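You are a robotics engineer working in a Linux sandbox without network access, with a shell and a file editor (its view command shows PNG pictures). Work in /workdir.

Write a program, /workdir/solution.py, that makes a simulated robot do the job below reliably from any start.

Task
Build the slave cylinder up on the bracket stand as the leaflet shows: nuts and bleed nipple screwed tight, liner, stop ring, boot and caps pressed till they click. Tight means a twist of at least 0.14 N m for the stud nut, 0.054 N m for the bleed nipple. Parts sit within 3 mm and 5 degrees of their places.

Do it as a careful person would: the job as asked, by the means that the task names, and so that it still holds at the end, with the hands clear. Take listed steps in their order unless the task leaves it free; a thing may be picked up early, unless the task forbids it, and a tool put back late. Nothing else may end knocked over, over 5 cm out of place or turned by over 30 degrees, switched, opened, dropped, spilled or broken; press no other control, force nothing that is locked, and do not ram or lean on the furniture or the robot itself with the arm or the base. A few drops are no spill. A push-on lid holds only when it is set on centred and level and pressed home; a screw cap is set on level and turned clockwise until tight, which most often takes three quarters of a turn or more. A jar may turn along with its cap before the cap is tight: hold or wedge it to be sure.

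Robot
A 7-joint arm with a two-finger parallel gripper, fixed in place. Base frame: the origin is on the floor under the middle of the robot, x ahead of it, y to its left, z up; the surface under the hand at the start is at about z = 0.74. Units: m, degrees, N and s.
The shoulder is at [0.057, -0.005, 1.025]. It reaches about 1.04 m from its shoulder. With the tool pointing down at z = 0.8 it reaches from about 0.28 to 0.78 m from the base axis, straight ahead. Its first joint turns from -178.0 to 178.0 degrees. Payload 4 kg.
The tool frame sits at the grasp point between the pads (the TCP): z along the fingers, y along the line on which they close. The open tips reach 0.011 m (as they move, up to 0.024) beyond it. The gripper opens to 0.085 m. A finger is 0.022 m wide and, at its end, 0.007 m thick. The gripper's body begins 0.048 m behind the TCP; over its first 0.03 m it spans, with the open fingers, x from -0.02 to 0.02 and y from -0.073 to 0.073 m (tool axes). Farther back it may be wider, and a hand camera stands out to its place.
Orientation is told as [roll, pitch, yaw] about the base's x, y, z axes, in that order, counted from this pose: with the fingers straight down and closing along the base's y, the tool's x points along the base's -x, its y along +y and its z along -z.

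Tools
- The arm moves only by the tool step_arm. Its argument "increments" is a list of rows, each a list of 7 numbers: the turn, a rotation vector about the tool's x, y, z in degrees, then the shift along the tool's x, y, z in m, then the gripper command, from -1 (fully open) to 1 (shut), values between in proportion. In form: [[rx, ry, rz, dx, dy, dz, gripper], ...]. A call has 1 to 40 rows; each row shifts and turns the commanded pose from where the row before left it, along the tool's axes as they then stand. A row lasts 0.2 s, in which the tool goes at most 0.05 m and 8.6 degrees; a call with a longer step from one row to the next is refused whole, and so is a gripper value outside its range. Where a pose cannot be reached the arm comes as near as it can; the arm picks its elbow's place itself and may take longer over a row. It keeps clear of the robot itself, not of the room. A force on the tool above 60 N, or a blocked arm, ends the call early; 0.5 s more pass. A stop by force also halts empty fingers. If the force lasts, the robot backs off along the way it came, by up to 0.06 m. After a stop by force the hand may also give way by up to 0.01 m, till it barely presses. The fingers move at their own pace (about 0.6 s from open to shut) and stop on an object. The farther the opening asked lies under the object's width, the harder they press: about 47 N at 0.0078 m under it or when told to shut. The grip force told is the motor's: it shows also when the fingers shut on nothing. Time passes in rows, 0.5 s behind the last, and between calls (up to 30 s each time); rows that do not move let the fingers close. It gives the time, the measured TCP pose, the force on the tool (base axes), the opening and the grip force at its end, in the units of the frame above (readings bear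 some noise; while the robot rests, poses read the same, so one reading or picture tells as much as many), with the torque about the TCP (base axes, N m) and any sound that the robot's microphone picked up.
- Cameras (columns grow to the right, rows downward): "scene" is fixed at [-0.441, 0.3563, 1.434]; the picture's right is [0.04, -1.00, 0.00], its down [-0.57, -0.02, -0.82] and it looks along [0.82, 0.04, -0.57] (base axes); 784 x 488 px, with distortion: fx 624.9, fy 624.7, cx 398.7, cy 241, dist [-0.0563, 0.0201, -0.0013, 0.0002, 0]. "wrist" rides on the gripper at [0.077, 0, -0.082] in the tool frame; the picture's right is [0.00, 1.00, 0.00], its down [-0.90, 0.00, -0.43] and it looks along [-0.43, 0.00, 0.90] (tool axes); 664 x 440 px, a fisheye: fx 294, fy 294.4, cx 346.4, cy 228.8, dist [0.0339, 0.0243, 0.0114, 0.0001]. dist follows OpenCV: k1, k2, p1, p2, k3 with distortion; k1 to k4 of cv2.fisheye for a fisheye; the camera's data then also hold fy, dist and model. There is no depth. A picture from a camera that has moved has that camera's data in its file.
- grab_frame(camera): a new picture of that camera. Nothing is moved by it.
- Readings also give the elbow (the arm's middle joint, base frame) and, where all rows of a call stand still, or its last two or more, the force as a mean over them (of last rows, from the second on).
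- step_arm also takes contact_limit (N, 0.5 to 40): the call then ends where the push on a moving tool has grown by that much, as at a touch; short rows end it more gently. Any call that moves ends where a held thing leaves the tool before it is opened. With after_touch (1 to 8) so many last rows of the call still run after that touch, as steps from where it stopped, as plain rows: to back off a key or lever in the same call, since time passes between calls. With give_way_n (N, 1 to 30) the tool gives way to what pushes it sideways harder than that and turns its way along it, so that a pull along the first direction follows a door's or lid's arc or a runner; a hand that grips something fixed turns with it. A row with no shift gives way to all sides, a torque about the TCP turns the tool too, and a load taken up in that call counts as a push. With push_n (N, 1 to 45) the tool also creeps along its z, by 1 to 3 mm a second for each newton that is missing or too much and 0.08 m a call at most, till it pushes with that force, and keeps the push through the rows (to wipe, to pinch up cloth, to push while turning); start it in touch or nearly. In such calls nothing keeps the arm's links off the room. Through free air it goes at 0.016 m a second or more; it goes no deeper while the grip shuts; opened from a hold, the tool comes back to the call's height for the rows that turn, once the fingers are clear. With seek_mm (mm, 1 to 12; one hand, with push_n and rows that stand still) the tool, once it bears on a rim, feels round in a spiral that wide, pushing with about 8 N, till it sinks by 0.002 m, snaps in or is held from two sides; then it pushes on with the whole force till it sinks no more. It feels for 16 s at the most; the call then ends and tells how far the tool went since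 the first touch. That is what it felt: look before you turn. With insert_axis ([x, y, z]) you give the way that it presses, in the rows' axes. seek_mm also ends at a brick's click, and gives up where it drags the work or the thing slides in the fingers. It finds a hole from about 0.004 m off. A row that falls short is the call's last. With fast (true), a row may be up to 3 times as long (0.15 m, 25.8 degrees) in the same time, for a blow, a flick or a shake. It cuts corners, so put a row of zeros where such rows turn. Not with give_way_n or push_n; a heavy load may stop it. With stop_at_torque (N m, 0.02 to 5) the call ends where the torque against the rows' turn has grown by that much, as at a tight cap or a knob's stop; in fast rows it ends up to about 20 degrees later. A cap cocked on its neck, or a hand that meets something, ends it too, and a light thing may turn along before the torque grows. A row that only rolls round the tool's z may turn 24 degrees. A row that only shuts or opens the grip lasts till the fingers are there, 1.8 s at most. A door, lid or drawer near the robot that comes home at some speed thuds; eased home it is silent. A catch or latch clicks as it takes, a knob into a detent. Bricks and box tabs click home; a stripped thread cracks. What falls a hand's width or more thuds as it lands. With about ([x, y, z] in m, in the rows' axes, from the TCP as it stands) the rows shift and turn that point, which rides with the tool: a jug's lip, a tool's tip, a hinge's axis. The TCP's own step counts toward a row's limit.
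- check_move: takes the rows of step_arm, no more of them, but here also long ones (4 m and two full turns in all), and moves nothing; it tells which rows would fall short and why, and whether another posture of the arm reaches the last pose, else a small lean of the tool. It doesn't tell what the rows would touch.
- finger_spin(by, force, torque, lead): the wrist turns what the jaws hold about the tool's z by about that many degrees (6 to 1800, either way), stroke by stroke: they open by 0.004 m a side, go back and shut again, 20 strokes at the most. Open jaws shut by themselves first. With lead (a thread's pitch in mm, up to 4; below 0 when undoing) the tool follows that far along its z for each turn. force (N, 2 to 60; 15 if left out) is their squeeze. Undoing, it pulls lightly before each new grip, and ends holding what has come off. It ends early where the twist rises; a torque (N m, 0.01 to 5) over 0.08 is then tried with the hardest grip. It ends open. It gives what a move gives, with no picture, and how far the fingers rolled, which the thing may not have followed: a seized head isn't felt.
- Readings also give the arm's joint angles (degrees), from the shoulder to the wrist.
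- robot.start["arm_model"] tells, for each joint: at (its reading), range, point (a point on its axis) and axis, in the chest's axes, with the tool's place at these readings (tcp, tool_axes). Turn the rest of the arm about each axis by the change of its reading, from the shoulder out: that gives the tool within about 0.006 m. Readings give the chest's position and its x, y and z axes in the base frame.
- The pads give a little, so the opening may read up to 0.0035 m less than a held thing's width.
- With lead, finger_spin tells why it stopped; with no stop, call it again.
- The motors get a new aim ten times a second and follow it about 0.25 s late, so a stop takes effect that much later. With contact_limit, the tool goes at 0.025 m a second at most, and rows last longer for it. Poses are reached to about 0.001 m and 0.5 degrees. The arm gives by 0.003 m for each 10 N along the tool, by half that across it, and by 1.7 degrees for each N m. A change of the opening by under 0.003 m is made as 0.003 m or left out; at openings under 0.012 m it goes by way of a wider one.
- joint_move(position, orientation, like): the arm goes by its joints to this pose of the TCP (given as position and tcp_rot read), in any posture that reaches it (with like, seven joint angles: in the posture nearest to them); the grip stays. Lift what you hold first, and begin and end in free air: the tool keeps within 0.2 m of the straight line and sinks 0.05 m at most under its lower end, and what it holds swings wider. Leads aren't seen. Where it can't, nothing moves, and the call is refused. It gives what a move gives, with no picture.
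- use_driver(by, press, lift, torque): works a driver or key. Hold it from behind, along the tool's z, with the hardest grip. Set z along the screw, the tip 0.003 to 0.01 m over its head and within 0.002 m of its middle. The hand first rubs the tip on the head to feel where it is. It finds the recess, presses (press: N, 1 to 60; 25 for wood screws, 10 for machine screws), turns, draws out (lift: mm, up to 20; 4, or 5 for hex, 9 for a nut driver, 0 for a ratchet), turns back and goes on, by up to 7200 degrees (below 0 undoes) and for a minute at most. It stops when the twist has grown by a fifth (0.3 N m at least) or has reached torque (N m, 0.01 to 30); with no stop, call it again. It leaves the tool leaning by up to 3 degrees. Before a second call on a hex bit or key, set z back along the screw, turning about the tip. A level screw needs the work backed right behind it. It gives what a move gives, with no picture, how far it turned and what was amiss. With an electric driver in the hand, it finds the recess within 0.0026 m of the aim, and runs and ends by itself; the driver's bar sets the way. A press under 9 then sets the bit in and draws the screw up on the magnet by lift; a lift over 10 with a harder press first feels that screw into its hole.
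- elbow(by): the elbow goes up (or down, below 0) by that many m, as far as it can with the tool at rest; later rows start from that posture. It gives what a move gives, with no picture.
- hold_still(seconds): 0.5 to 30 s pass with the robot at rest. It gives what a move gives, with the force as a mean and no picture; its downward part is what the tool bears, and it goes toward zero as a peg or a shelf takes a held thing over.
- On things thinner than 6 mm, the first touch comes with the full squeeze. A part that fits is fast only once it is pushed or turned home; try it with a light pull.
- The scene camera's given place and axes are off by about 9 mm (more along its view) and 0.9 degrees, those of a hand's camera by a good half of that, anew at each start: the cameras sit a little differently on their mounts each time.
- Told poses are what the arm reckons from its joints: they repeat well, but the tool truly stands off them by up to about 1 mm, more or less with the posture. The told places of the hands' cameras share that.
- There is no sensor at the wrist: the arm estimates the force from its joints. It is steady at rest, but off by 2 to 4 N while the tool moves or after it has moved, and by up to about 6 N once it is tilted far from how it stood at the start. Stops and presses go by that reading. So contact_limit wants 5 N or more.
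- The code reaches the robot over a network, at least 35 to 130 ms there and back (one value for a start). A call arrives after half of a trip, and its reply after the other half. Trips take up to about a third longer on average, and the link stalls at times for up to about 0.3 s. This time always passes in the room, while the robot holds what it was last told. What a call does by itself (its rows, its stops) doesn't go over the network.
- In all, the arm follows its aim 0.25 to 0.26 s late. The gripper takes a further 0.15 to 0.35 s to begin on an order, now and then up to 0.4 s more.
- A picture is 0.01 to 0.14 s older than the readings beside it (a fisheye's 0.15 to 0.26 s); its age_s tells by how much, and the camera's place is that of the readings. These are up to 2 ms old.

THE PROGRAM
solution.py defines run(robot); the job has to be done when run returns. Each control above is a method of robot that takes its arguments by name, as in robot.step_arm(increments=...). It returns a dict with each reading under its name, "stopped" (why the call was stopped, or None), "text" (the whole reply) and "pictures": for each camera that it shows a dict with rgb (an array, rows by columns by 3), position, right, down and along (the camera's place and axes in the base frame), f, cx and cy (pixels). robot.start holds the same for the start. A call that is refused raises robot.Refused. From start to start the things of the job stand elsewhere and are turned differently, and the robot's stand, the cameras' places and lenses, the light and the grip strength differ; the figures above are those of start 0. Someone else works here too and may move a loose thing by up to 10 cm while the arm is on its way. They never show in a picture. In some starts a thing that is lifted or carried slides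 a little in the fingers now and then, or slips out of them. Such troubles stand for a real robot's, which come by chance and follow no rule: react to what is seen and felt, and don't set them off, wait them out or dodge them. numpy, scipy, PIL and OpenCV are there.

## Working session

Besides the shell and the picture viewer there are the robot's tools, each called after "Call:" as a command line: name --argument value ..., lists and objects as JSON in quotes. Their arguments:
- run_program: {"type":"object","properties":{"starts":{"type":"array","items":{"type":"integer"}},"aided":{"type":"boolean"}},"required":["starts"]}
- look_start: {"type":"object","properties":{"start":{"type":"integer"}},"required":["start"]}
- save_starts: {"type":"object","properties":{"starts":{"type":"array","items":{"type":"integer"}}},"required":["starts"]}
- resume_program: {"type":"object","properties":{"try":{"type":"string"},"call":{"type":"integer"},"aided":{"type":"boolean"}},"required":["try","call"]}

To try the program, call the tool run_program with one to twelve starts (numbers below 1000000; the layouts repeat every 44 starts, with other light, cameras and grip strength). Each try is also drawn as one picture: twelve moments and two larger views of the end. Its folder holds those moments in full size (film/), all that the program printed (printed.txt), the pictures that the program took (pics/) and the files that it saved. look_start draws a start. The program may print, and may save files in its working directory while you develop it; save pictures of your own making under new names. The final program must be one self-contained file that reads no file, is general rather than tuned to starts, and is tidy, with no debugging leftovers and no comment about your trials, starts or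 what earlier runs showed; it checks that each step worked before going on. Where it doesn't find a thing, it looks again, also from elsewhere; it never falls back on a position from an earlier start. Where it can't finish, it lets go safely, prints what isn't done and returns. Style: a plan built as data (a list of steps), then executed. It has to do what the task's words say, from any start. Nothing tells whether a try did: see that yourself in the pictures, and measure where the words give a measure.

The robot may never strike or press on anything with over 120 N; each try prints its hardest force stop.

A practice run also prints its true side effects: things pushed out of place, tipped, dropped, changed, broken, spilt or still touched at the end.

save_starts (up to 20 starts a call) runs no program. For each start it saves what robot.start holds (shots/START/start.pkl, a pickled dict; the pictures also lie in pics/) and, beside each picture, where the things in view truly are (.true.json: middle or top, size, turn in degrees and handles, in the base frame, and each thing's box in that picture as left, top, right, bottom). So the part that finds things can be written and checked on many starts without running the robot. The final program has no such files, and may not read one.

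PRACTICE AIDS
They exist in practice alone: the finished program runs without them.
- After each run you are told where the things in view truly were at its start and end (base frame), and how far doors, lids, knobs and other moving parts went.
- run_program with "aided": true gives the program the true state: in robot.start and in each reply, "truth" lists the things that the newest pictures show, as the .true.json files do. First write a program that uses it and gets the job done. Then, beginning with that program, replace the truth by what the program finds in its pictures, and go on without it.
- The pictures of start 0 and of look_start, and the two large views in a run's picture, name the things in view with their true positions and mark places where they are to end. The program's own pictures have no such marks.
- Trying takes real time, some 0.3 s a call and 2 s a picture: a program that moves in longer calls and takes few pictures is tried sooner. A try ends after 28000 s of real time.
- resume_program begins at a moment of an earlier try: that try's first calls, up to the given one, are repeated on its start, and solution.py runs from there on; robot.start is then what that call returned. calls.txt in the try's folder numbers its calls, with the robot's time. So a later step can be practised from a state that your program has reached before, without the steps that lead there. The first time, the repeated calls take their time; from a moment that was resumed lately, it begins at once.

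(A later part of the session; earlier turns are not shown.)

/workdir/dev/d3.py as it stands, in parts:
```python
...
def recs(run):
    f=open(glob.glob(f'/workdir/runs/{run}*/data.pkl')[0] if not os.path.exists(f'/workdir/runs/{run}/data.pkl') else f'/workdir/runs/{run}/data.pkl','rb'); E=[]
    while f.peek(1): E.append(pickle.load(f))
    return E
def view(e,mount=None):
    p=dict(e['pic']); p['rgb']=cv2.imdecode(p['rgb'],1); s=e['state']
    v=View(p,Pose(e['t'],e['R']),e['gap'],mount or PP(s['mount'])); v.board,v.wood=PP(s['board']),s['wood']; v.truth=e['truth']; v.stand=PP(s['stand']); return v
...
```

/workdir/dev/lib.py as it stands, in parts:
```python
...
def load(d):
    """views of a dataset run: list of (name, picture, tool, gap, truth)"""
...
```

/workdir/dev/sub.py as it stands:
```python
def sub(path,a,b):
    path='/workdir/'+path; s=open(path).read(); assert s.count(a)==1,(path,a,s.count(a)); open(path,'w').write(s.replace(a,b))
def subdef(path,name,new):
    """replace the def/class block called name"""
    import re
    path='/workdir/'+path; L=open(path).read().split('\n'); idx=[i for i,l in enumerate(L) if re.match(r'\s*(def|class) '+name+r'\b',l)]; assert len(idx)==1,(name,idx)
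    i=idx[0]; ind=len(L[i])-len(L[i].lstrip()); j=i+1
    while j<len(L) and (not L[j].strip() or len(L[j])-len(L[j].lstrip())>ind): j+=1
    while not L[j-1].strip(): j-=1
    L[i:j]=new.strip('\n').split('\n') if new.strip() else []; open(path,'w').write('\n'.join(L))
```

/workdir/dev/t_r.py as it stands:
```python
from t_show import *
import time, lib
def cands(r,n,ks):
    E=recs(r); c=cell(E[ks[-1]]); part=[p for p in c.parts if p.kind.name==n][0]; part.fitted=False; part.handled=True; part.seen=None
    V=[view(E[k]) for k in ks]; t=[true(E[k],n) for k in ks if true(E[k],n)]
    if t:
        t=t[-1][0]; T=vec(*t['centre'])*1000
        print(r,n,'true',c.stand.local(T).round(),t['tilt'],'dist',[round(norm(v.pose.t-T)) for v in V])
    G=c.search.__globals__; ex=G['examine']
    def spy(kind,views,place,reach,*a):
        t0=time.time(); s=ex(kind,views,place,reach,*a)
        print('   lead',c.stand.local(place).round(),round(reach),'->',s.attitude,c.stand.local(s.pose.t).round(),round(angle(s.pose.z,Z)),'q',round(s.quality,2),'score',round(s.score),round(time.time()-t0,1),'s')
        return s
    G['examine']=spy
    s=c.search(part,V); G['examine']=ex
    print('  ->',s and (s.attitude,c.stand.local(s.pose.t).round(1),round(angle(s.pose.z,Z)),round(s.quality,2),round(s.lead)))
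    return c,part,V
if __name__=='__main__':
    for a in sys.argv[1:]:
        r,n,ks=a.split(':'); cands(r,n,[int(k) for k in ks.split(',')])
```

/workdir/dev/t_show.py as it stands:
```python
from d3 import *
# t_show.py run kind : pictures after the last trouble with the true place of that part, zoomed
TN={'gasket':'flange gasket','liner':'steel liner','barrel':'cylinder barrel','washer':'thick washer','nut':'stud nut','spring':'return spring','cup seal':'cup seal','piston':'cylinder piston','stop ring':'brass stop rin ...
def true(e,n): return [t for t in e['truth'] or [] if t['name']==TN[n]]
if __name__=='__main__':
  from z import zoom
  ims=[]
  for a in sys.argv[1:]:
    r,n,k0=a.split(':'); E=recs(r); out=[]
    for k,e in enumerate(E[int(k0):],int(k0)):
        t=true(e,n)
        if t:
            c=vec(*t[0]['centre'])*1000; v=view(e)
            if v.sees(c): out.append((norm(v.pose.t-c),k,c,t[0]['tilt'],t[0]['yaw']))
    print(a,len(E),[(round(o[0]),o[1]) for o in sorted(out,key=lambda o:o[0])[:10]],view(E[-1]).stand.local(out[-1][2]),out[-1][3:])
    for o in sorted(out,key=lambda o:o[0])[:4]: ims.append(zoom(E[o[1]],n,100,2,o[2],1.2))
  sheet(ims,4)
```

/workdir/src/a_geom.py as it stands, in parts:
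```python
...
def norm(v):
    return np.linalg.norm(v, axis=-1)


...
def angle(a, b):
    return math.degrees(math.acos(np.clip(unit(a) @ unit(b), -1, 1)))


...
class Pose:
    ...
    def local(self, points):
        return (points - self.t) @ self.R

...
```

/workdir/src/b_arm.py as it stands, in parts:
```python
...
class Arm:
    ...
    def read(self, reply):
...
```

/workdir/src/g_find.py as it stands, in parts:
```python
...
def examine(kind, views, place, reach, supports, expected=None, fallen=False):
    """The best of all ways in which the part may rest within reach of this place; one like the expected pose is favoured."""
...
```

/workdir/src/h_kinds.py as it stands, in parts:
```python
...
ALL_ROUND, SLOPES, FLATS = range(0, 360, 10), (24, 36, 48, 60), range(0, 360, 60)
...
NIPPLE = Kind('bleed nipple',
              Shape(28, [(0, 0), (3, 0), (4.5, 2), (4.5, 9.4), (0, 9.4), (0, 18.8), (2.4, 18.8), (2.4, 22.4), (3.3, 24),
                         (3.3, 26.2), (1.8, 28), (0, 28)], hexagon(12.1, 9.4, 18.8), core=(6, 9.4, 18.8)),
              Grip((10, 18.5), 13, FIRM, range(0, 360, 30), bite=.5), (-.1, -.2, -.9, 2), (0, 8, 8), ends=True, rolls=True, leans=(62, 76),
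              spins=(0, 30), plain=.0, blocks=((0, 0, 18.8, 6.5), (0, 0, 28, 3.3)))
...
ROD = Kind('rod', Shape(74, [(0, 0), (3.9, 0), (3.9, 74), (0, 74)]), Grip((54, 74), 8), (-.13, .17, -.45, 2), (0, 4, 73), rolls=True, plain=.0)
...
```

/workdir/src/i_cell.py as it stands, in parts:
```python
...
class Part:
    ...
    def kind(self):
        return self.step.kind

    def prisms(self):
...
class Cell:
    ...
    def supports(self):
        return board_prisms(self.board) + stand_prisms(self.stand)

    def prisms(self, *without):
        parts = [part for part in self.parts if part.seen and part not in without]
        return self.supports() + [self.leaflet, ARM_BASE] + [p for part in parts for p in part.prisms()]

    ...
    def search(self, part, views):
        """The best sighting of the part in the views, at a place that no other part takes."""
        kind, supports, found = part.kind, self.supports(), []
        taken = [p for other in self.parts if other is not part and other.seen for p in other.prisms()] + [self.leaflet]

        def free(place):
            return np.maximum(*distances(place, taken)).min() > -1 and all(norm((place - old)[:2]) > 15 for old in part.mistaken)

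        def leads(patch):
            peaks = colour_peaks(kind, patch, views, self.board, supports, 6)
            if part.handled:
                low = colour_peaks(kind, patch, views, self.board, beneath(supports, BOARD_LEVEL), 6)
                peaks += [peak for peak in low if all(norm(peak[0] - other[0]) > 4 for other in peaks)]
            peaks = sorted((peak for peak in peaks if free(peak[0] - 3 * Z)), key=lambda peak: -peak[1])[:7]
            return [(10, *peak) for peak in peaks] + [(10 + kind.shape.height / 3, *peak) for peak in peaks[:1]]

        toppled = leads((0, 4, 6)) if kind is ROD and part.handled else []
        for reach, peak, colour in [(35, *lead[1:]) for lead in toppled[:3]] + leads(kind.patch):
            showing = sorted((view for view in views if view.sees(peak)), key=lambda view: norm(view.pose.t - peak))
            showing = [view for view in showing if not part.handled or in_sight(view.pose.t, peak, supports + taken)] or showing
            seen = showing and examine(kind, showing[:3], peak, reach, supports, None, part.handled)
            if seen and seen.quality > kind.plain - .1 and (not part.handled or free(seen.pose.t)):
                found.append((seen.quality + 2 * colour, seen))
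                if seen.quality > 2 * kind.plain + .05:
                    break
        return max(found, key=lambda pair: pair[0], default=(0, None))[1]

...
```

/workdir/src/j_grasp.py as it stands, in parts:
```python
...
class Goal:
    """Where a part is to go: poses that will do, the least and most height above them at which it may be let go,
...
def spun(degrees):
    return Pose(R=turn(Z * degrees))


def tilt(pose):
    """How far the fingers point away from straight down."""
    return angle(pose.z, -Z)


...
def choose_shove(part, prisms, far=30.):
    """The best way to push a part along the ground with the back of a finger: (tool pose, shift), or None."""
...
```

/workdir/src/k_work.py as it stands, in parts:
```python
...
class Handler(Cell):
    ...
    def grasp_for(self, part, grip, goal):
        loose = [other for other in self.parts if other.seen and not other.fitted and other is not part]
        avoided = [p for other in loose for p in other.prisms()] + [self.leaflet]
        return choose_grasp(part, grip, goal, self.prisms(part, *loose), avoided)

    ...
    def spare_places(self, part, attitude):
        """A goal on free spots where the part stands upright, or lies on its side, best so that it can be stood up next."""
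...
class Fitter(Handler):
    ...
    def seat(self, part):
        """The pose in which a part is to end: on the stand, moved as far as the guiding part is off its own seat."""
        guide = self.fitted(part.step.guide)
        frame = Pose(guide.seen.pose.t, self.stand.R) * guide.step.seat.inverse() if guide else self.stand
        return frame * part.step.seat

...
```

View /workdir/pics/t.png

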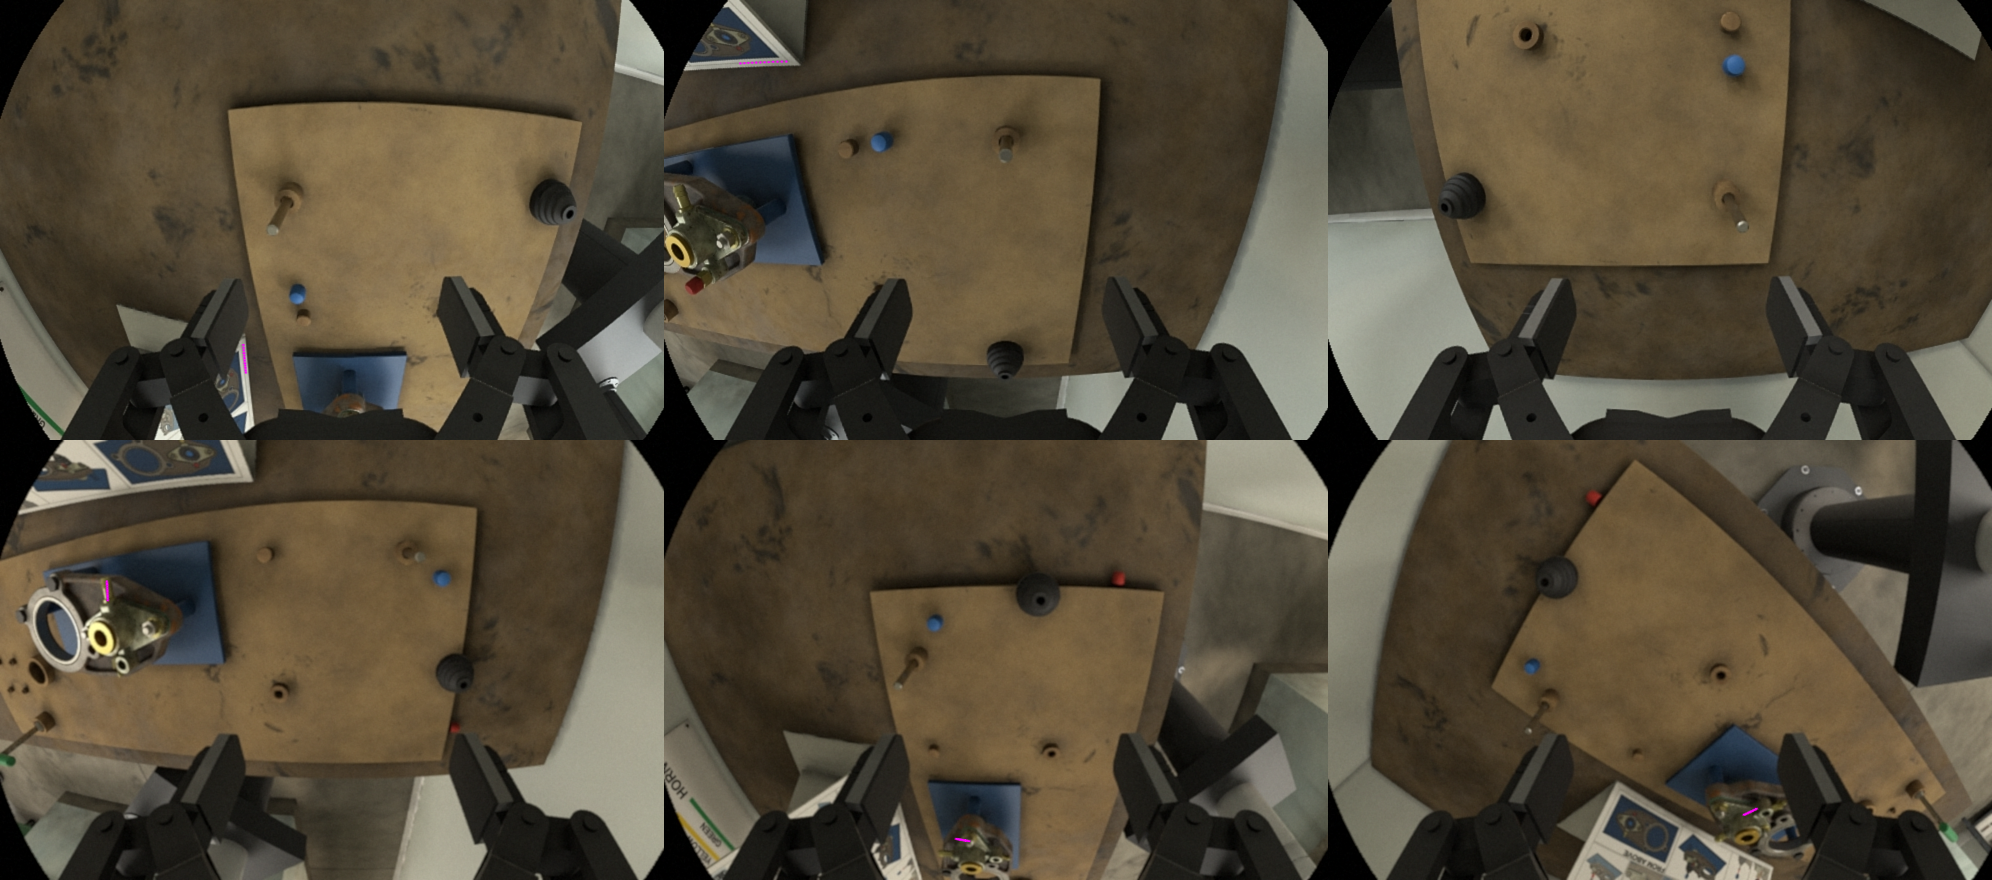

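```bash
cd /workdir/dev; python - <<'E'
s=open('t_r.py').read()
s=s.replace("    V=[view","    st=sorted(glob.glob(f'/workdir/runs/{r}/state*.pkl'))\n    if st: c.leaflet=pickle.load(open(st[0],'rb'))['leaflet']\n    V=[view")
open('t_r.py','w').write(s)
E
python t_r.py 061_start27:rod:57,58,59 "061_start45:bleed nipple:72,73,74,75,76,77,78,79,80"  "061_start45:bleed nipple:122,123,124,125,126,127" 049_start5:rod:12,13,14; dev=1; cd ..; dev/G 061_start40 "inspect bleed" 40 0 200
```

```text
061_start27 rod true [354.  49.  37.] 0 dist [221, 203, 219]
   lead [127. -17.  74.] 35 -> lying [129. -62.  15.] 90 q -0.53 score 21 0.3 s
   lead [ 529. -239.   -6.] 35 -> lying [ 529. -267.   -8.] 90 q 0.61 score 18 0.2 s
  -> ('lying', array([ 529.4, -267.4,   -8.2]), 90, np.float64(0.61), 18)
061_start45 bleed nipple true [ 63. -43.  68.] 71 dist [177, 177, 177, 418, 359, 196, 346, 475, 395]
   lead [ 61. -45.  76.] 10 -> leaning [ 63. -42.  69.] 72 q 0.22 score 27 3.5 s
  -> ('leaning', array([ 63.3, -42.4,  69.2]), 72, np.float64(0.22), 2)
061_start45 bleed nipple true [ 63. -43.  68.] 71 dist [418, 359, 196, 346, 475, 396]
   lead [ 61. -45.  76.] 10 -> leaning [ 64. -43.  69.] 61 q 0.21 score 25 3.1 s
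  -> ('leaning', array([ 64.4, -43. ,  68.8]), 61, np.float64(0.21), 13)
049_start5 rod true [ 276. -163.    4.] 90 dist [229, 264, 296]
   lead [ 302. -171.    6.] 35 -> lying [ 275. -164.    3.] 90 q 0.57 score 68 0.6 s
  -> ('lying', array([ 275.1, -164. ,    3.1]), 90, np.float64(0.57), 127)
352 inspect bleed nipple True lying [411.4 -20.1 6.1] tilt 90 q 0.07 lead 14 err [-2.5 -2.1 -0.1] 90 p54
352 grasp_for bleed nipple skew0 cost 11.2 tilt 0->90 open 18 drop 3.6 p54
356 TROUBLE take bleed nipple the bleed nipple is no longer where it was | tip [413.7 -22.3 30.1] tilt 1 gap 17.7 sq 0 F [-1.6 0.1 1.6] p55 ['[413.5 -22.6 5.9] 90 -38.0']
364 inspect bleed nipple True lying [412.4 -22.8 6.4] tilt 90 q 0.12 lead 11 err [0.2 -1.1 -0.4] 90 p57
364 grasp_for bleed nipple skew0 cost 10.6 tilt 0->90 open 21 drop 3.6 p57
370 lower short 0.0 tip [415.1 -25.3 3.6] tilt 0 gap 20.7 sq 0 F [0.5 0.4 1.8] p58
374 ! refused joint_move it found no way there; nothing moved
377 tb bleed nipple True m 0.27 seat [-0.1 -0.1 0.] INHAND [0.8 2.8 -1.1] tilt 0/0 SLID p59
380 lower short 3.4 tip [83. -34.9 102.8] tilt 90 gap 13.6 sq 40 F [-0.6 1.7 2.6] STOP p59
381 ! step_arm stopped in row 5: the held thing left the tool; the commanded pose is now the measured one None
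381 work_in short -1.1 of 2.2 tip [88.4 -40.4 98.7] tilt 91 gap 4.1 sq 0 F [-1.6 1.6 2.3] ow 5: the held thing left th p59
381 TROUBLE set_in bleed nipple the bleed nipple does not go in | tip [88.4 -40.4 98.7] tilt 91 gap 4.1 sq 0 F [-1.6 1.6 2.3] ow 5: the held thing left th p59 ['[88.8 -35.7 123.9] 0 134.0']
388 lower short 0.0 tip [85.2 -36.6 103.6] tilt 0 gap 34.7 sq 0 F [-0.4 0.5 0.7] p59
393 lower short 0.0 tip [85.5 -36.9 90.5] tilt 0 gap 34.7 sq 0 F [-0.2 -0.6 2.1] p59
395 straighten bleed nipple True p59
399 lower short 0.0 tip [85.7 -36.8 90.1] tilt 0 gap 19.0 sq 0 F [-0.6 0.8 1.1] p59
410 ! finger_spin the twist at the wrist rose to the torque asked for None
411 screw bleed nipple tip [86. -36.8 116.] tilt 0 gap 18.7 sq 0 F [-2.4 0.8 -2.1] p59
415 inspect red cap True standing [424.5 -141.8 6.] tilt 0 q 0.86 lead 13 err [0.3 0.3 -0.1] 0 p60
415 grasp_for red cap skew0 cost 0.8 tilt 0->0 open 24 drop 2.0 p60
421 lower short 0.0 tip [424. -142.2 0.9] tilt 0 gap 24.5 sq 0 F [-1. 3.1 1.3] p61
427 tb red cap True m 0.41 seat [-0. -0.1 0.] INHAND [0.3 -0.6 -1.2] tilt 0/0 p62
429 lower short 0.0 tip [85.2 -35.9 100.5] tilt 0 gap 12.9 sq 14 F [0. 0.1 1.1] p62
429 work_in short -0.7 of 7.2 tip [85.2 -35.9 100.5] tilt 0 gap 12.9 sq 14 F [0. 0.1 1.1] p62
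431 set_in red cap tip [85.4 -36.8 120.6] tilt 0 gap 18.4 sq 0 F [-0.7 -0.5 -1.2] p62
436 lower short 21.3 tip [85.7 -36.1 111.3] tilt 0 gap 0.0 sq 36 F [-0.3 -0.1 -0.9] STOP p62
442 ! step_arm None snap
443 push True short 19.7 F [-0.9 0.8 -1.6] p62
445 tb red cap True m 0.47 seat [-0. -0.1 0.] p63
445 hos red cap dz 0 q 0.95 true [0.6 0. -0.1] 0 p63
448 inspect rod True standing [354.5 45.7 37.] tilt 0 q 0.38 lead 38 err [0.4 0.3 -0.1] 0 p64
448 grasp_for rod skew0 cost 0.3 tilt 0->0 open 20 drop 1.0 p64
453 lower short 0.0 tip [354.3 45.7 50.2] tilt 0 gap 20.4 sq 0 F [-0.1 0.7 1.3] p65
459 tb rod True m 0.45 seat [-0. -0.1 0.] INHAND [1.9 -0.9 -0.4] tilt 0/0 p66
462 lower short 0.0 tip [87.2 -2.7 131.4] tilt 0 gap 8.2 sq 46 F [-1.5 -0.4 0.8] p66
462 work_in short -0.1 of 19.2 tip [87.2 -2.7 131.4] tilt 0 gap 8.2 sq 46 F [-1.5 -0.4 0.8] p66
464 set_in rod tip [87. -2.8 162.4] tilt 0 gap 13.6 sq 0 F [-1.4 -0.9 -0.9] p66
468 tb rod True m 0.48 seat [-0.1 -0.1 0.] p67
468 hos rod dz 1 q 0.39 true [1.4 -0.9 -0.1] 0 p67
471 inspect boot True standing [418.3 -77.8 18.] tilt 0 q 0.65 lead 75 err [0.6 -0.9 -0.1] 0 p68
471 grasp_for boot skew0 cost 0.8 tilt 0->0 open 56 drop 2.0 p68
```

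```bash
cd /workdir/dev; cat > /tmp/e.py <<'E'
import sys; sys.path.insert(0,'/workdir/dev')
from sub import *
sub('src/i_cell.py','''        for reach, peak, colour in [(35, *lead[1:]) for lead in toppled[:3]] + leads(kind.patch):''','''        for reach, peak, colour in leads(kind.patch) + [(35, *lead[1:]) for lead in toppled[:3]]:''')
sub('src/i_cell.py','''                if seen.quality > 2 * kind.plain + .05:''','''                if seen.quality > 2 * kind.plain + .05 and (not toppled or seen.attitude == 'standing'):''')
E
python /tmp/e.py;python t_r.py 061_start27:rod:57,58,59  049_start5:rod:12,13,14 061_start27:rod:1,2,3,4,5,6,7  061_start10:rod:1,2,3,4,5,6,7 061_start20:rod:1,2,3,4,5,6,7 061_start45:rod:122,123,124,125,126,127 061_start45:rod:132,133,134,135,136,137,138,139,140
```

```text
061_start27 rod true [354.  49.  37.] 0 dist [221, 203, 219]
   lead [354.  48.  73.] 10 -> standing [354.  48.  37.] 0 q 0.16 score 21 4.1 s
  -> ('standing', array([354. ,  47.6,  36.7]), 0, np.float64(0.16), 83)
049_start5 rod true [ 276. -163.    4.] 90 dist [229, 264, 296]
   lead [ -7. -55.  84.] 10 -> lying [  2. -51.  72.] 90 q 0.12 score 7 0.2 s
   lead [208. 102.  61.] 10 -> lying [208.  95.   4.] 90 q -0.57 score 43 1.4 s
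   lead [ 85.  37. 141.] 10 -> lying [82. 28. 72.] 90 q 0.34 score 25 0.1 s
   lead [ 28. -25.  84.] 10 -> lying [ 34. -21.  72.] 90 q 0.1 score 6 0.1 s
   lead [ 20. -43.  84.] 10 -> leaning [ 21. -56.  78.] 69 q 0.2 score 19 1.8 s
   lead [48.  5. 84.] 10 -> standing [ 48.  -2. 105.] 0 q 0.39 score 13 0.1 s
  -> ('lying', array([81.9, 28.2, 72. ]), 90, np.float64(0.34), 29)
061_start27 rod true [354.  45.  37.] 0 dist [702, 624, 364, 271, 312, 356, 591]
   lead [-205.  175.   61.] 10 -> lying [-204.  187.   -9.] 90 q -0.19 score 102 2.0 s
   lead [-195.  140.   61.] 10 -> leaning [-200.  137.   50.] 85 q 0.48 score 52 2.3 s
   lead [-433. -107.   61.] 10 -> leaning [-428. -119.   69.] 48 q -1.24 score -12 1.9 s
   lead [-362.  -85.   73.] 10 -> lying [-372.  -85.    4.] 90 q 0.29 score 45 3.2 s
   lead [-215.  123.   61.] 10 -> leaning [-215.  138.   53.] 85 q 0.41 score 40 2.7 s
   lead [-220.   98.   61.] 10 -> lying [-218.   98.   -9.] 90 q -0.15 score 74 3.6 s
   lead [-205.  175.   61.] 35 -> lying [-163.  181.   -9.] 90 q -0.17 score 99 15.4 s
   lead [-137.  175.   -6.] 35 -> lying [-129.  185.   -8.] 90 q 0.44 score 46 0.3 s
   lead [-197.  188.   -6.] 35 -> lying [-163.  181.   -9.] 90 q -0.17 score 99 0.4 s
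   lead [-185.  188.   -6.] 35 -> lying [-204.  198.   -8.] 90 q 0.71 score 93 0.4 s
  -> ('leaning', array([-199.5,  136.9,   49.5]), 85, np.float64(0.48), 6)
061_start10 rod true [354.  45.  37.] 0 dist [704, 627, 367, 272, 308, 352, 589]
   lead [-210.  173.   61.] 10 -> lying [-220.  168.   -8.] 90 q 0.54 score 74 2.4 s
   lead [-463. -104.   61.] 10 -> leaning [-477. -105.   72.] 85 q 0.06 score 13 1.6 s
   lead [-207.  160.   61.] 10 -> lying [-216.  166.   -8.] 90 q 0.53 score 73 2.4 s
   lead [-365.  -79.   73.] 10 -> lying [-362.  -72.    3.] 90 q -0.58 score 39 3.0 s
   lead [-418.  -99.   61.] 10 -> leaning [-412. -105.   72.] 40 q -1.14 score -19 1.8 s
   lead [-480. -102.   61.] 10 -> leaning [-491. -100.   59.] 68 q 0.12 score 26 1.3 s
   lead [-210.  173.   61.] 35 -> lying [-220.  166.   -8.] 90 q 0.57 score 80 16.9 s
   lead [-140.  158.   -6.] 35 -> lying [-157.  164.   -9.] 90 q 0.65 score 85 0.3 s
   lead [-252.  161.   -6.] 35 -> lying [-221.  168.   -8.] 90 q 0.61 score 86 0.4 s
   lead [-322.  148.   -6.] 35 -> lying [-317.  105.   -8.] 90 q -0.62 score 22 0.3 s
  -> ('leaning', array([-476.7, -104.7,   72.3]), 85, np.float64(0.06), 19)
061_start20 rod true [353.  44.  37.] 0 dist [712, 634, 374, 274, 304, 351, 620]
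   lead [-180.   98.   61.] 10 -> lying [-167.   97.   -9.] 90 q -0.43 score 43 3.0 s
   lead [-217.  160.   61.] 10 -> leaning [-213.  152.   48.] 75 q 0.23 score 15 2.1 s
   lead [-192.  170.   61.] 10 -> leaning [-193.  154.   57.] 35 q 0.24 score 35 2.0 s
   lead [-182.  123.   61.] 10 -> leaning [-181.  112.   49.] 57 q 0.28 score 22 2.8 s
   lead [-287.   58.   73.] 10 -> lying [-290.   63.    4.] 90 q -0.69 score 30 8.9 s
   lead [-185.  135.   61.] 10 -> leaning [-196.  139.   44.] 18 q 0.57 score 51 2.1 s
   lead [-180.   98.   61.] 35 -> lying [-140.   97.   -8.] 90 q -0.32 score 53 31.1 s
   lead [-107.  143.   -6.] 35 -> lying [-126.  151.   -8.] 90 q 0.88 score 117 0.4 s
   lead [-327.  156.   -6.] 35 -> lying [-329.  108.   -9.] 90 q -0.56 score 39 0.4 s
   lead [-187.  108.   -6.] 35 -> lying [-186.  102.   -8.] 90 q -0.53 score 46 1.2 s
  -> ('leaning', array([-195.8,  138.7,   44.5]), 18, np.float64(0.57), 24)
061_start45 rod true [356.  46.  37.] 0 dist [701, 621, 361, 266, 306, 350]
   lead [355.  47.  73.] 10 -> standing [355.  46.  36.] 0 q 0.11 score 17 2.8 s
  -> ('standing', array([355. ,  46. ,  36.2]), 0, np.float64(0.11), 46)
061_start45 rod true [356.  46.  37.] 0 dist [300, 348, 425, 702, 622, 361, 266, 306, 350]
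   lead [355.  47.  73.] 10 -> standing [355.  45.  37.] 0 q 0.07 score 12 2.9 s
  -> ('standing', array([355.3,  45.2,  37. ]), 0, np.float64(0.07), 43)
```

```bash
cd /workdir/dev; cat > /tmp/e.py <<'E'
import sys; sys.path.insert(0,'/workdir/dev')
from sub import *
sub('src/i_cell.py','''        toppled = leads((0, 4, 6)) if kind is ROD and part.handled else []
        for reach, peak, colour in leads(kind.patch) + [(35, *lead[1:]) for lead in toppled[:3]]:''','''        places, enough = leads(kind.patch), 2 * kind.plain + .05
        if kind is ROD and part.handled:  # it either drops back into its holder or topples
            places = [lead for lead in places if norm((lead[1] - self.origin.t)[:2]) < 15]
            places, enough = places + [(35, *lead[1:]) for lead in leads((0, 4, 6))[:4]], .05 if places else 1
        for reach, peak, colour in places:''')
sub('src/i_cell.py','''                if seen.quality > 2 * kind.plain + .05 and (not toppled or seen.attitude == 'standing'):''','''                if seen.quality > enough:''')
E
python /tmp/e.py; sed -i 's/^    V=\[view/    c.origin=Pose(c.stand((354,46,37)))\n    V=[view/' t_r.py; python t_r.py 061_start27:rod:57,58,59  049_start5:rod:12,13,14  061_start45:rod:122,123,124,125,126,127 061_start45:rod:132,133,134,135,136,137,138,139,140
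```

```text
061_start27 rod true [354.  49.  37.] 0 dist [221, 203, 219]
   lead [354.  48.  73.] 10 -> standing [354.  48.  37.] 0 q 0.16 score 21 4.5 s
  -> ('standing', array([354. ,  47.6,  36.7]), 0, np.float64(0.16), 83)
049_start5 rod true [ 276. -163.    4.] 90 dist [229, 264, 296]
   lead [ 302. -171.    6.] 35 -> lying [ 275. -164.    3.] 90 q 0.57 score 68 0.6 s
   lead [ 245. -155.    6.] 35 -> lying [ 275. -164.    3.] 90 q 0.49 score 83 0.8 s
   lead [ 282. -166.    6.] 35 -> lying [ 275. -164.    3.] 90 q 0.49 score 82 0.7 s
   lead [ 262. -161.    6.] 35 -> lying [ 275. -164.    3.] 90 q 0.51 score 88 0.7 s
  -> ('lying', array([ 275.1, -164. ,    3.1]), 90, np.float64(0.57), 127)
061_start45 rod true [356.  46.  37.] 0 dist [701, 621, 361, 266, 306, 350]
   lead [355.  47.  73.] 10 -> standing [355.  46.  36.] 0 q 0.11 score 17 3.0 s
  -> ('standing', array([355. ,  46. ,  36.2]), 0, np.float64(0.11), 46)
061_start45 rod true [356.  46.  37.] 0 dist [300, 348, 425, 702, 622, 361, 266, 306, 350]
   lead [355.  47.  73.] 10 -> standing [355.  45.  37.] 0 q 0.07 score 12 2.6 s
  -> ('standing', array([355.3,  45.2,  37. ]), 0, np.float64(0.07), 43)
```

```bash
cd /workdir/dev; cat > /tmp/e.py <<'E'
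import sys; sys.path.insert(0,'/workdir/dev')
from sub import *
sub('src/i_cell.py','''        if kind is ROD and part.handled:  # it either drops back into its holder or topples
            places = [lead for lead in places if norm((lead[1] - self.origin.t)[:2]) < 15]
            places, enough = places + [(35, *lead[1:]) for lead in leads((0, 4, 6))[:4]], .05 if places else 1
''','''        if kind is ROD and part.handled:  # it mostly drops back into its holder or topples
            back = [lead for lead in places if norm((lead[1] - self.origin.t)[:2]) < 15]
            places, enough = back + [(35, *lead[1:]) for lead in leads((0, 4, 6))[:3]] + places, enough if back else .45
''')
E
python /tmp/e.py; python t_r.py 061_start27:rod:57,58,59  049_start5:rod:12,13,14; cd ..; dev/G 061_start28 "TROUBLE.*rod" 14 0 200; dev/G 061_start48 "TROUBLE" 14 0 200;  cat dev/mk.sh; for s in 27 45; do tail -12 runs/061_start$s/printed.txt; done
```

```text
061_start27 rod true [354.  49.  37.] 0 dist [221, 203, 219]
   lead [354.  48.  73.] 10 -> standing [354.  48.  37.] 0 q 0.16 score 21 4.7 s
  -> ('standing', array([354. ,  47.6,  36.7]), 0, np.float64(0.16), 83)
049_start5 rod true [ 276. -163.    4.] 90 dist [229, 264, 296]
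   lead [ 302. -171.    6.] 35 -> lying [ 275. -164.    3.] 90 q 0.57 score 68 0.6 s
  -> ('lying', array([ 275.1, -164. ,    3.1]), 90, np.float64(0.57), 127)
423 TROUBLE set_in rod the rod has slid in the fingers | tip [83.3 -3.4 177.2] tilt 10 gap 8.0 sq 55 F [0.3 -0.7 -1.8] p62 
427 lower short 0.0 tip [303.5 -167.3 51.7] tilt 10 gap 8.0 sq 55 F [1.5 -1. -1.2] p62
431 inspect rod True standing [299.9 -168.6 37.] tilt 0 q 0.86 lead 55 err [0.8 1.3 -0.2] 0 p63
431 grasp_for rod skew0 cost 0.3 tilt 0->0 open 20 drop 1.0 p63
435 lower short 0.0 tip [299.8 -168.6 50.2] tilt 0 gap 20.0 sq 0 F [0.7 0.3 -1.1] p64
441 tb rod True m 0.46 seat [-0.1 -0.1 0.] INHAND [0.7 -0.7 -1.7] tilt 0/0 p65
443 lower short 0.0 tip [86.4 -3. 131.8] tilt 0 gap 8.0 sq 55 F [0.6 -1. -3.] p65
443 work_in short 0.3 of 19.2 tip [86.4 -3. 131.8] tilt 0 gap 8.0 sq 55 F [0.6 -1. -3.] p65
445 set_in rod tip [86.4 -2.5 162.9] tilt 0 gap 14.4 sq 0 F [1. -1.7 -2.8] p65
449 tb rod True m 0.47 seat [-0.1 -0.1 0.] p66
449 hos rod dz 0 q 0.37 true [1.3 0.3 -0.2] 0 p66
452 inspect boot True standing [383.8 -22.3 18.] tilt 0 q 0.81 lead 95 err [1.1 -0.1 -0.2] 0 p67
452 grasp_for boot skew0 cost 0.8 tilt 0->0 open 56 drop 2.0 p67
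457 lower short 0.0 tip [383.9 -22.5 4.9] tilt 0 gap 56.4 sq 0 F [1.3 -0.9 -2.3] p68
463 tb boot True m 0.46 seat [0.1 0.7 -0.] INHAND [0.9 -1. 1.6] tilt 0/0 p69
96 TROUBLE press liner the liner does not click | tip [-25.6 -3.5 88.2] tilt 0 gap 65.6 sq 0 F [0.7 -1.6 -0.8] p13 ['[-24.8 -3.5 97.] 0 -115.0']
101 lower short 0.0 tip [-25.2 -3.5 76.6] tilt 0 gap 85.3 sq 0 F [0.4 -0.3 0.] p13
106 lower short 0.0 tip [-25.3 -3.6 76.2] tilt 0 gap 85.3 sq 0 F [0.1 -0.5 0.7] p13
108 straighten liner False p13
110 tb liner True m 0.54 seat [-0. -0. 0.] p14
110 hos liner dz 1 q 1.04 true [0.5 -0.6 0.8] 0 p14
113 lower short 20.7 tip [-25.1 -3.8 69.4] tilt 0 gap 65.1 sq 0 F [-0.2 0. 1.1] STOP p14
121 ! step_arm None snap
122 ! step_arm stopped in row 1: the held thing left the tool; the commanded pose is now the measured one None
123 push True short 19.7 F [-0.4 -1.4 0.] p14
125 tb liner True m 0.56 seat [-0. -0. 0.] p15
125 hos liner dz 0 q 1.03 true [0.6 -0.6 -0.2] 0 p15
128 inspect barrel True standing [-185.3 -80. 41.2] tilt 0 q 0.40 lead 78 err [4. 0.8 -0.2] 0 p16
128 grasp_for barrel skew0 cost 0.3 tilt 0->0 open 49 drop -0.5 p16
133 lower short 0.0 tip [-185.5 -80.2 65.1] tilt 0 gap 49.1 sq 0 F [0.2 -0.7 0.] p17
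#!/bin/bash
# mk.sh extra.py : src/a..  + extra -> solution.py
cd /workdir; cat "$@" > solution.py; python3 -c "import ast;ast.parse(open('solution.py').read())"
Mishap: a move was stopped: stopped in row 4: the held thing left the tool; the commanded pose is now the measured one.
Mishap: the rod is not gripped.
Mishap: the rod is not gripped.
Mishap: the rod is not gripped.
Mishap: the rod is no longer where it was.
Mishap: the rod is not gripped.
Mishap: the rod is not gripped.
Mishap: the rod is not gripped.
Stopped: the rod could not be fitted.
Not fitted: rod, boot, blue tip
Mishap: a move was stopped: stopped in row 3: the held thing left the tool; the commanded pose is now the measured one.
Mishap: the bleed nipple does not go in.
Mishap: the bleed nipple is not on its thread.
Mishap: the bleed nipple is not to be seen.
Mishap: the bleed nipple is not to be seen.
Stopped: the bleed nipple could not be fitted.
Not fitted: bleed nipple, red cap, rod, boot, blue tip
```

```bash
cd /workdir; python - <<'E'
import glob,re
for f in sorted(glob.glob('runs/04[2-9]*/log.txt')+glob.glob('runs/05[02]*/log.txt')+glob.glob('runs/061*/log.txt')):
    L=open(f).read().split('\n'); out=[]; on=False
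    for l in L:
        if 'bleed nipple' in l: on=True
        if 'red cap' in l and on: break
        if not on: continue
        m=re.search(r'inspect bleed nipple True (\w+)',l)
        if m: out.append(m.group(1)[:2].upper())
        m=re.search(r'grasp_for.*tilt (\d+)->(\d+)',l)
        if m: out.append('%s>%s'%m.groups())
        m=re.search(r'INHAND (\[.*?\])',l)
        if m: out.append(re.sub(r'\s+',' ',m.group(1)))
        if 'step_arm' in l and 'sank' in l: out.append('seek')
        if ' set_down' in l: out.append('DOWN')
        m=re.search(r'TROUBLE \w+ bleed nipple (.{0,40})',l)
        if m: out.append('!!'+m.group(1).replace('the bleed nipple','').split('|')[0])
    s=' '.join(out)
    if 'LY' in s or 'LE' in s: print(f.split('/')[1],s[:330])
E
```

```text
042_start3 LY 1>90 [-0. 0.4 0.4]
042_start4 LY 10>80 [ 2.1 -0.6 2.3] !! is not on its thread  LY 60>60 DOWN LY 10>80 [ 0.6 -0. 0.5]
042_start8 LY !! cannot be gripped where LY !! cannot be gripped where LY !! cannot be gripped where LY !! cannot be gripped where LY !! cannot be gripped where LY !! cannot be gripped where LY !! cannot be gripped where LY !! cannot be gripped where !! could not be fitted 
044_start0 LY 10>80 [ 0.9 -0. 0.6] seek
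044_start12 LY 1>90 [ 0.6 -0.1 0.7]
044_start15 LY 10>80 [1.7 0.4 3.3] !! has slid in the fingers LY 10>80 [2.4 0.4 3.1] !! has slid in the fingers LY 10>80 [1.3 0. 1.7] seek
044_start17 LY 20>70 DOWN ST 30>60 DOWN LY 10>80 [ 0.8 -0.4 1.4]
044_start2 LY 10>80 [1.8 0.8 3.4] !! has slid in the fingers !! is not on its thread  !! does not get tight  !! is not on its thread  !! is not on its thread  !! does not get tight  !! does not get tight  !! does not get tight  !! could not be fitted 
044_start26 LY 40>50 [ 1.1 0.1 -0.9]
044_start7 LY 40>50 [ 1.4 -0.4 0.6] !! is not on its thread  LY 40>50 [1.4 0.4 0. ]
044_start8 LY !! cannot be gripped where LY !! cannot be gripped where LY !! cannot be gripped where LY !! cannot be gripped where LY !! cannot be gripped where LY !! cannot be gripped where LY !! cannot be gripped where LY !! cannot be gripped where !! could not be fitted 
044_start9 LY 10>80 [ 1.5 -0.3 1.3] seek
045_start11 LY 20>70 !! is not gripped  LY 20>70 !!there is no clear way  DOWN ST 0>0 [ 0.7 -0.8 -0.8]
045_start13 LY 10>80 [ 0.3 0.2 -1.4] [ 0.3 0.2 -1.4] seek
045_start14 LY 1>90 [ 1.1 -0.1 -0. ]
045_start15 LY 10>80 [ 0.6 0.8 -0.8] [ 0.6 0.8 -0.8]
045_start2 LY 10>80 [ 1. -0.1 -0.5] [ 1. -0.1 -0.5]
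045_start31 LY 3>90 [ 0.6 0.8 -0.2] !! is not on its thread  !! is not to be made out  !! is not to be made out  !! is not to be made out  !! is not to be made out  !! is not to be seen  !! is not to be made out  !! is not to be made out  !! could not be fitted 
045_start38 LY 10>80 [ 1.2 0.5 -0.1] [ 1.2 0.5 -0.1] !! does not get tight  !! does not get tight  !! does not get tight  !! does not get tight  !! does not get tight 
045_start5 LY 20>70 !! is not gripped  LY 20>70 !! is not gripped  LY 10>80 [ 1.2 -0.3 -0. ] [ 1.2 -0.3 -0. ]
045_start7 LY 40>50 !! is no longer where it w LY 10>80 [ 0.6 0. -1.5] [ 0.6 0. -1.5]
045_start8 LY 0>0 DOWN LY 20>70 !! is not gripped  LY 40>50 [-0.1 -0.8 0.6]
050_start16 LY 1>90 [-0.2 0.1 -0.9]
050_start18 LY 22>70 DOWN ST 0>0 [-0.7 0.1 1.3] seek
050_start19 LY 10>80 [ 1.2 -0. -0.3]
050_start21 LY 10>80 [ 1.3 -0.7 -0.7]
050_start23 LY 10>80 [ 1.3 0.1 -1.2]
050_start29 LY 10>80 [ 2.1 -0.5 -1.6]
050_start30 LY 10>80 [ 0.4 -1.4 -0.6] seek
050_start34 LY 10>80 [ 0. -0.1 -2.4] seek
050_start35 LY 10>80 [ 1.5 0.3 -1.6]
050_start41 LY 0>90 [0.1 0.2 0.2]
050_start42 LY 10>80 [ 0.9 0.4 -1.7]
052_start44 LY 10>80 [ 0.8 0.6 -0.8]
052_start51 LY 10>80 [ 0.2 -0.1 -1.3] seek
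052_start56 LY 10>80 [-0.1 -0.5 -0. ] seek
052_start61 LY 9>0 DOWN LY 10>80 [ 0.9 -1. -0.5]
052_start66 LY 1>90 [ 1.1 -0.7 0.7]
052_start70 LY 10>80 [ 0.6 -0. -0.9]
052_start75 LY 10>80 [ 0.9 0.3 -0.6]
052_start76 LY 11>0 DOWN LY 10>80 [ 1. 0.3 -0.8]
052_start77 LY 1>90 [ 0.4 0.5 -0.4]
052_start80 LY 1>90 [-0.1 -0.1 -0.4]
052_start83 LY 1>0 !!something is in the way of the bleed nip LY 0>0 DOWN LY 10>80 [ 0.4 0.3 -1.3]
061_start10 LY 0>90 [ 3.1 0.7 -0.6]
061_start20 LY 0>90 [ 0.5 -1.5 0.4]
061_start24 LY 9>0 DOWN LY 10>80 [-0. -0.2 -1.2]
061_start27 LY 1>90 [ 0.1 -0. -0.3] seek
061_start28 LY 10>80 [0.8 0.6 0.4]
061_start37 LY 1>90 [-0.3 0.7 0.5]
061_start40 LY 0>90 !! is no longer where it w LY 0>90 [ 0.8 2.8 -1.1] !! does not go in 
061_start43 LY 31>0 DOWN LY 10>80 [ 1.3 0.2 -1.5]
061_start45 LY 10>80 [ 0.9 -0.1 -0.6] !! does not go in  DOWN LY 10>80 [-2.4 0.4 3.9] seek !! is not on its thread  !! is not to be seen  !! is not to be seen  !! could not be fitted 
061_start47 LY 1>90 [0.8 0.7 0.1]
061_start48 LY 10>80 !!a move was stopped: the held thing left  LY 10>80 [ 0.2 0.4 -0.7]
061_start50 LY 10>80 [ 1. -0. -0.5]
```

```bash
cd /workdir/dev; cat > /tmp/a.py <<'E'
import sys; sys.path.insert(0,'/workdir/dev')
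from t_r import *
r='061_start45'
for ks,ins in (((65,66,67),(68,69,70,71)),((122,123,124,125,126,127),(128,129,130,131))):
    c,part,V=cands(r,'bleed nipple',ks); part.seen=c.search(part,V); E=recs(r); views=[]
    for k in ins:
        views.append(view(E[k])); s=examine(NIPPLE,views,part.seen.pose.t,6,c.supports(),None,True)
        print(k,s.attitude,c.stand.local(s.pose.t),round(angle(s.pose.z,Z)),round(s.quality,2),round(s.lead))
        if s.quality>=0: part.seen=s
    step=part.step
    g=c.grasp_for(part, part.kind.grip, Goal([c.seat(part) * spun(a) for a in step.spins], step.drop, step.slant)); print('direct',g and (g.cost,tilt(part.seen.pose*g.hold)))
    kind=NIPPLE
    tries = [(replace(kind.grip, spins=ALL_ROUND), 'standing')]
    tries += [(grip, 'lying') for grip in [tries[0][0]] + kind.skew_grips]
    for grip,att in tries:
        g=c.grasp_for(part, grip, c.spare_places(part, att)); print(att,grip.skew,g and (g.cost,tilt(part.seen.pose*g.hold)))
    print(choose_shove(part,c.prisms(part)))
E
python /tmp/a.py
```

```text
061_start45 bleed nipple true [ 63. -43.  68.] 71 dist [188, 181, 169]
   lead [ 63. -45.  76.] 10 -> leaning [ 64. -42.  69.] 106 q 0.18 score 20 3.9 s
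  -> ('leaning', array([ 63.6, -42.4,  68.7]), 106, np.float64(0.18), 1)
68 lying [ 63.63 -43.16  74.29] 90 -0.06 0
69 leaning [ 63.56 -42.26  69.62] 72 0.08 9
70 leaning [ 63.49 -42.36  69.62] 72 0.06 13
71 leaning [ 63.57 -42.46  69.76] 72 0.12 19
direct None
standing 0.0 None
lying 0.0 None
lying 90 None
lying 75 None
lying 105 None
lying 60 None
lying 120 None
lying 45 None
lying 135 None
(<lib.Pose object at 0x7f9f8d11b150>, array([-7.76, 28.98,  0.  ]))
061_start45 bleed nipple true [ 63. -43.  68.] 71 dist [418, 359, 196, 346, 475, 396]
   lead [ 61. -45.  76.] 10 -> leaning [ 64. -43.  69.] 61 q 0.21 score 25 3.5 s
  -> ('leaning', array([ 64.4, -43. ,  68.8]), 61, np.float64(0.21), 13)
128 lying [ 61.19 -44.47  74.29] 90 0.07 5
129 leaning [ 63.36 -40.91  70.69] 89 0.06 5
130 leaning [ 63.61 -42.39  69.19] 108 0.16 7
131 leaning [ 63.64 -42.4   69.21] 108 0.06 6
direct None
standing 0.0 None
lying 0.0 None
lying 90 None
lying 75 None
lying 105 None
lying 60 None
lying 120 None
lying 45 None
lying 135 None
(<lib.Pose object at 0x7f9f90361e10>, array([  7.76, -28.98,   0.  ]))
```

```bash
cd /workdir; cat src/a_geom.py src/d_board.py
```

```text
"""Builds the slave cylinder up on its bracket stand, in the order of the leaflet.

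Lengths are in mm, angles in degrees, places in the robot's base frame unless said otherwise.
The job board's frame has x along the board to the right, y away from the robot and z up.
"""
import contextlib
import functools
import itertools
import math
from dataclasses import dataclass, field, replace

import cv2
import numpy as np
from scipy.spatial.distance import cdist
from scipy.spatial.transform import Rotation

X, Y, Z = np.eye(3)


class Trouble(Exception):
    """A step did not go as it should."""


class Lost(Trouble):
    """A part was looked for everywhere in vain."""


# ---------------------------------------------------------------- geometry

def vec(*values):
    return np.array(values, float)


def norm(v):
    return np.linalg.norm(v, axis=-1)


def unit(v):
    return v / (norm(v)[..., None] + 1e-12)


def angle(a, b):
    return math.degrees(math.acos(np.clip(unit(a) @ unit(b), -1, 1)))


def wrap(degrees, period=360):
    return (degrees + period / 2) % period - period / 2


def turn(rotvec):
    """The rotation matrix of a rotation vector in degrees."""
    return cv2.Rodrigues(np.radians(np.asarray(rotvec, float)))[0]


def heading(degrees):
    return vec(math.cos(math.radians(degrees)), math.sin(math.radians(degrees)), 0)


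def bearing(v):
    return math.degrees(math.atan2(v[1], v[0]))


def roll_pitch_yaw(R):
    yaw = bearing(R[:, 0])
    rest = turn(-Z * yaw) @ R
    return [bearing((rest[1, 1], -rest[1, 2])), bearing((rest[0, 0], -rest[2, 0])), yaw]


def axes(z, x):
    """The rotation with this z axis whose x axis is nearest to x."""
    z = unit(z)
    x = unit(x - z * (x @ z))
    return np.column_stack([x, np.cross(z, x), z])


class Pose:
    """A place t and a rotation R; called on points, it takes them out of its own frame."""

    def __init__(self, t=(0, 0, 0), R=np.eye(3)):
        self.t, self.R = np.array(t, float), R
        self.x, self.y, self.z = R.T

    def __call__(self, points):
        return np.asarray(points, float) @ self.R.T + self.t

    def __mul__(self, other):
        return Pose(self(other.t), self.R @ other.R)

    def __add__(self, shift):
        return Pose(self.t + shift, self.R)

    def local(self, points):
        return (points - self.t) @ self.R

    def inverse(self):
        return Pose(-self.t @ self.R, self.R.T)

    def nudged(self, step):
        """Shifted by step[:3] and turned about its own origin by step[3:], both in outer axes."""
        return Pose(self.t + step[:3], turn(step[3:]) @ self.R)

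    def turned(self, rotvec, about):
        R = turn(rotvec)
        return Pose(about + R @ (self.t - about), R @ self.R)


# ---------------------------------------------------------------- board and stand

BOARD_LEVEL, BOARD_THICKNESS = 752., 12.
BOARD = (-369.8, 429., -225., 94.3)
STAND_BASE, STAND_BASE_TOP, BRACKET_TOP = (-99.1, 158.8, -70.8, 63.9), 10.8, 68.2
BIG_BORE, SMALL_BORE = vec(-25.4, -3.4, BRACKET_TOP), vec(85.6, -3.4, BRACKET_TOP)
STUDS, STUD_TOP = (42., -38.), 90.


def board_edges(eye):
    return joined(slab_edges(*BOARD, 0, 0, eye, 70))


def base_edges(eye):
    return joined(slab_edges(*STAND_BASE, STAND_BASE_TOP, 0, eye, 36))


def stand_edges(eye):
    return joined([base_edges(eye), circle(BIG_BORE, 40.55, 48), circle(BIG_BORE, 50.4, 48),
                   circle(SMALL_BORE, 19.4, 48)])


def grid(box, pixel):
    x, y = np.meshgrid(np.arange(box[0], box[1], pixel), np.arange(box[2], box[3], pixel))
    return np.dstack([x, y, 0. * x])


def plan_view(view, image, places):
    """An image of the view, read at a grid of places; 0 where they are hidden."""
    pixels = view.project(places)
    shown = view.shows(pixels)
    return (view.sample(pixels, image).T * shown.T).T, shown


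def locate_stand(view):
    """The rough pose of the stand from its blue base, and the share of that base which shows blue."""
    red, green, blue = cv2.GaussianBlur(view.rgb, (0, 0), 1).transpose(2, 0, 1) + 4
    is_blue = ((blue > 1.28 * red) & (blue > 1.08 * green)).astype(np.float32)
    x0, x1, y0, y1 = STAND_BASE
    size, best = (round((x1 - x0) / 3), round((y1 - y0) / 3)), (-1, None)
    for yaw in range(0, 180, 3):
        frame = Pose((*view.pose.t[:2], BOARD_LEVEL + STAND_BASE_TOP), turn(Z * yaw))
        seen, _ = plan_view(view, is_blue, frame(grid((-600, 600, -600, 600), 3)))
        inside, around = (cv2.boxFilter(seen, -1, (size[0] + k, size[1] + k), normalize=False) for k in (0, 12))
        score = inside / (size[0] * size[1]) - (around - inside) / (12 * (size[0] + size[1] + 12))
        row, column = np.unravel_index(score.argmax(), score.shape)
        if score.max() > best[0]:
            best = score.max(), Pose(frame((3 * column - 600, 3 * row - 600, -STAND_BASE_TOP)), frame.R)
    share, middle = best
    if middle.y[:2] @ middle.t[:2] < 0:
        middle = middle * Pose(R=turn(Z * 180))
    return middle * Pose((-(x0 + x1) / 2, -(y0 + y1) / 2, 0)), share


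def wood_colour(views, board):
    readings = [plan_view(view, view.tones + view.wood, board(grid(BOARD, 8))) for view in views]
    return np.median(np.vstack([tones[shown] for tones, shown in readings]), 0)


def sought(view, outline, pose, reach):
    """The pose shifted to where the view speaks most for the outline, and fitted there."""
    points, tangents = outline(pose.local(view.pose.t))
    points, tangents = pose(points), tangents @ pose.R.T
    shift = max(grid((-reach, reach + 1, -reach, reach + 1), 2.5).reshape(-1, 3),
                key=lambda shift: view.support(points + shift, tangents)[0][0])
    return fit_pose([view], outline, pose + shift, moves(0, 1, 2, 5), (6, 4, 3))


def calibrate(views, mount, board, stand):
    """Fits the camera's mount together with the poses of board and stand to the edges in all views.

    It begins with the stand alone, sought in each view by itself. With board None, the board is taken to lie under it.
    """
    def varied(step):
        flat = vec(0, 0, step[12], 0, 0, 0)
        return (mount * Pose(step[:3], turn(step[3:6] / 4)),
                (board or stand).nudged(flat + vec(*step[6:8], 0, 0, 0, step[8] / 4)),
                stand.nudged(flat + vec(*step[9:11], 0, 0, 0, step[11] / 4)))

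    for reach in (0, 0, 9, 6, 4, 3, 2, 2):
        matches = []
        for (number, view), (body, outline) in itertools.product(enumerate(views), ((2, stand_edges), (1, board_edges))[:1 + bool(reach)]):
            pose = varied(np.zeros(13))[body] if reach else sought(view, outline, stand, 35)
            points, tangents = outline(pose.local(view.pose.t))
            found, pixels, normals = view.edges(pose(points), tangents @ pose.R.T, reach or 2)
            matches.append((number, body, points[found], pixels, normals))

        def residuals(step):
            poses = varied(step)
            eyes = [view.told * poses[0] + slip for view, slip in zip(views, step[13:].reshape(-1, 3))]
            return np.concatenate([((views[k].project(poses[body](p), eyes[k]) - px) * n).sum(1)
                                   for k, body, p, px, n in matches])

        spread = np.r_[np.full(3, 5.), np.full(3, 2.), np.full(6, 10.), 1, np.full(3 * len(views), .15)]
        mount, fitted, stand = varied(solve(residuals, len(spread), reach / 6 or 2, spread))
        board = fitted if reach else board
        for view in views:
            view.remount(mount)
    return mount, board, stand
```

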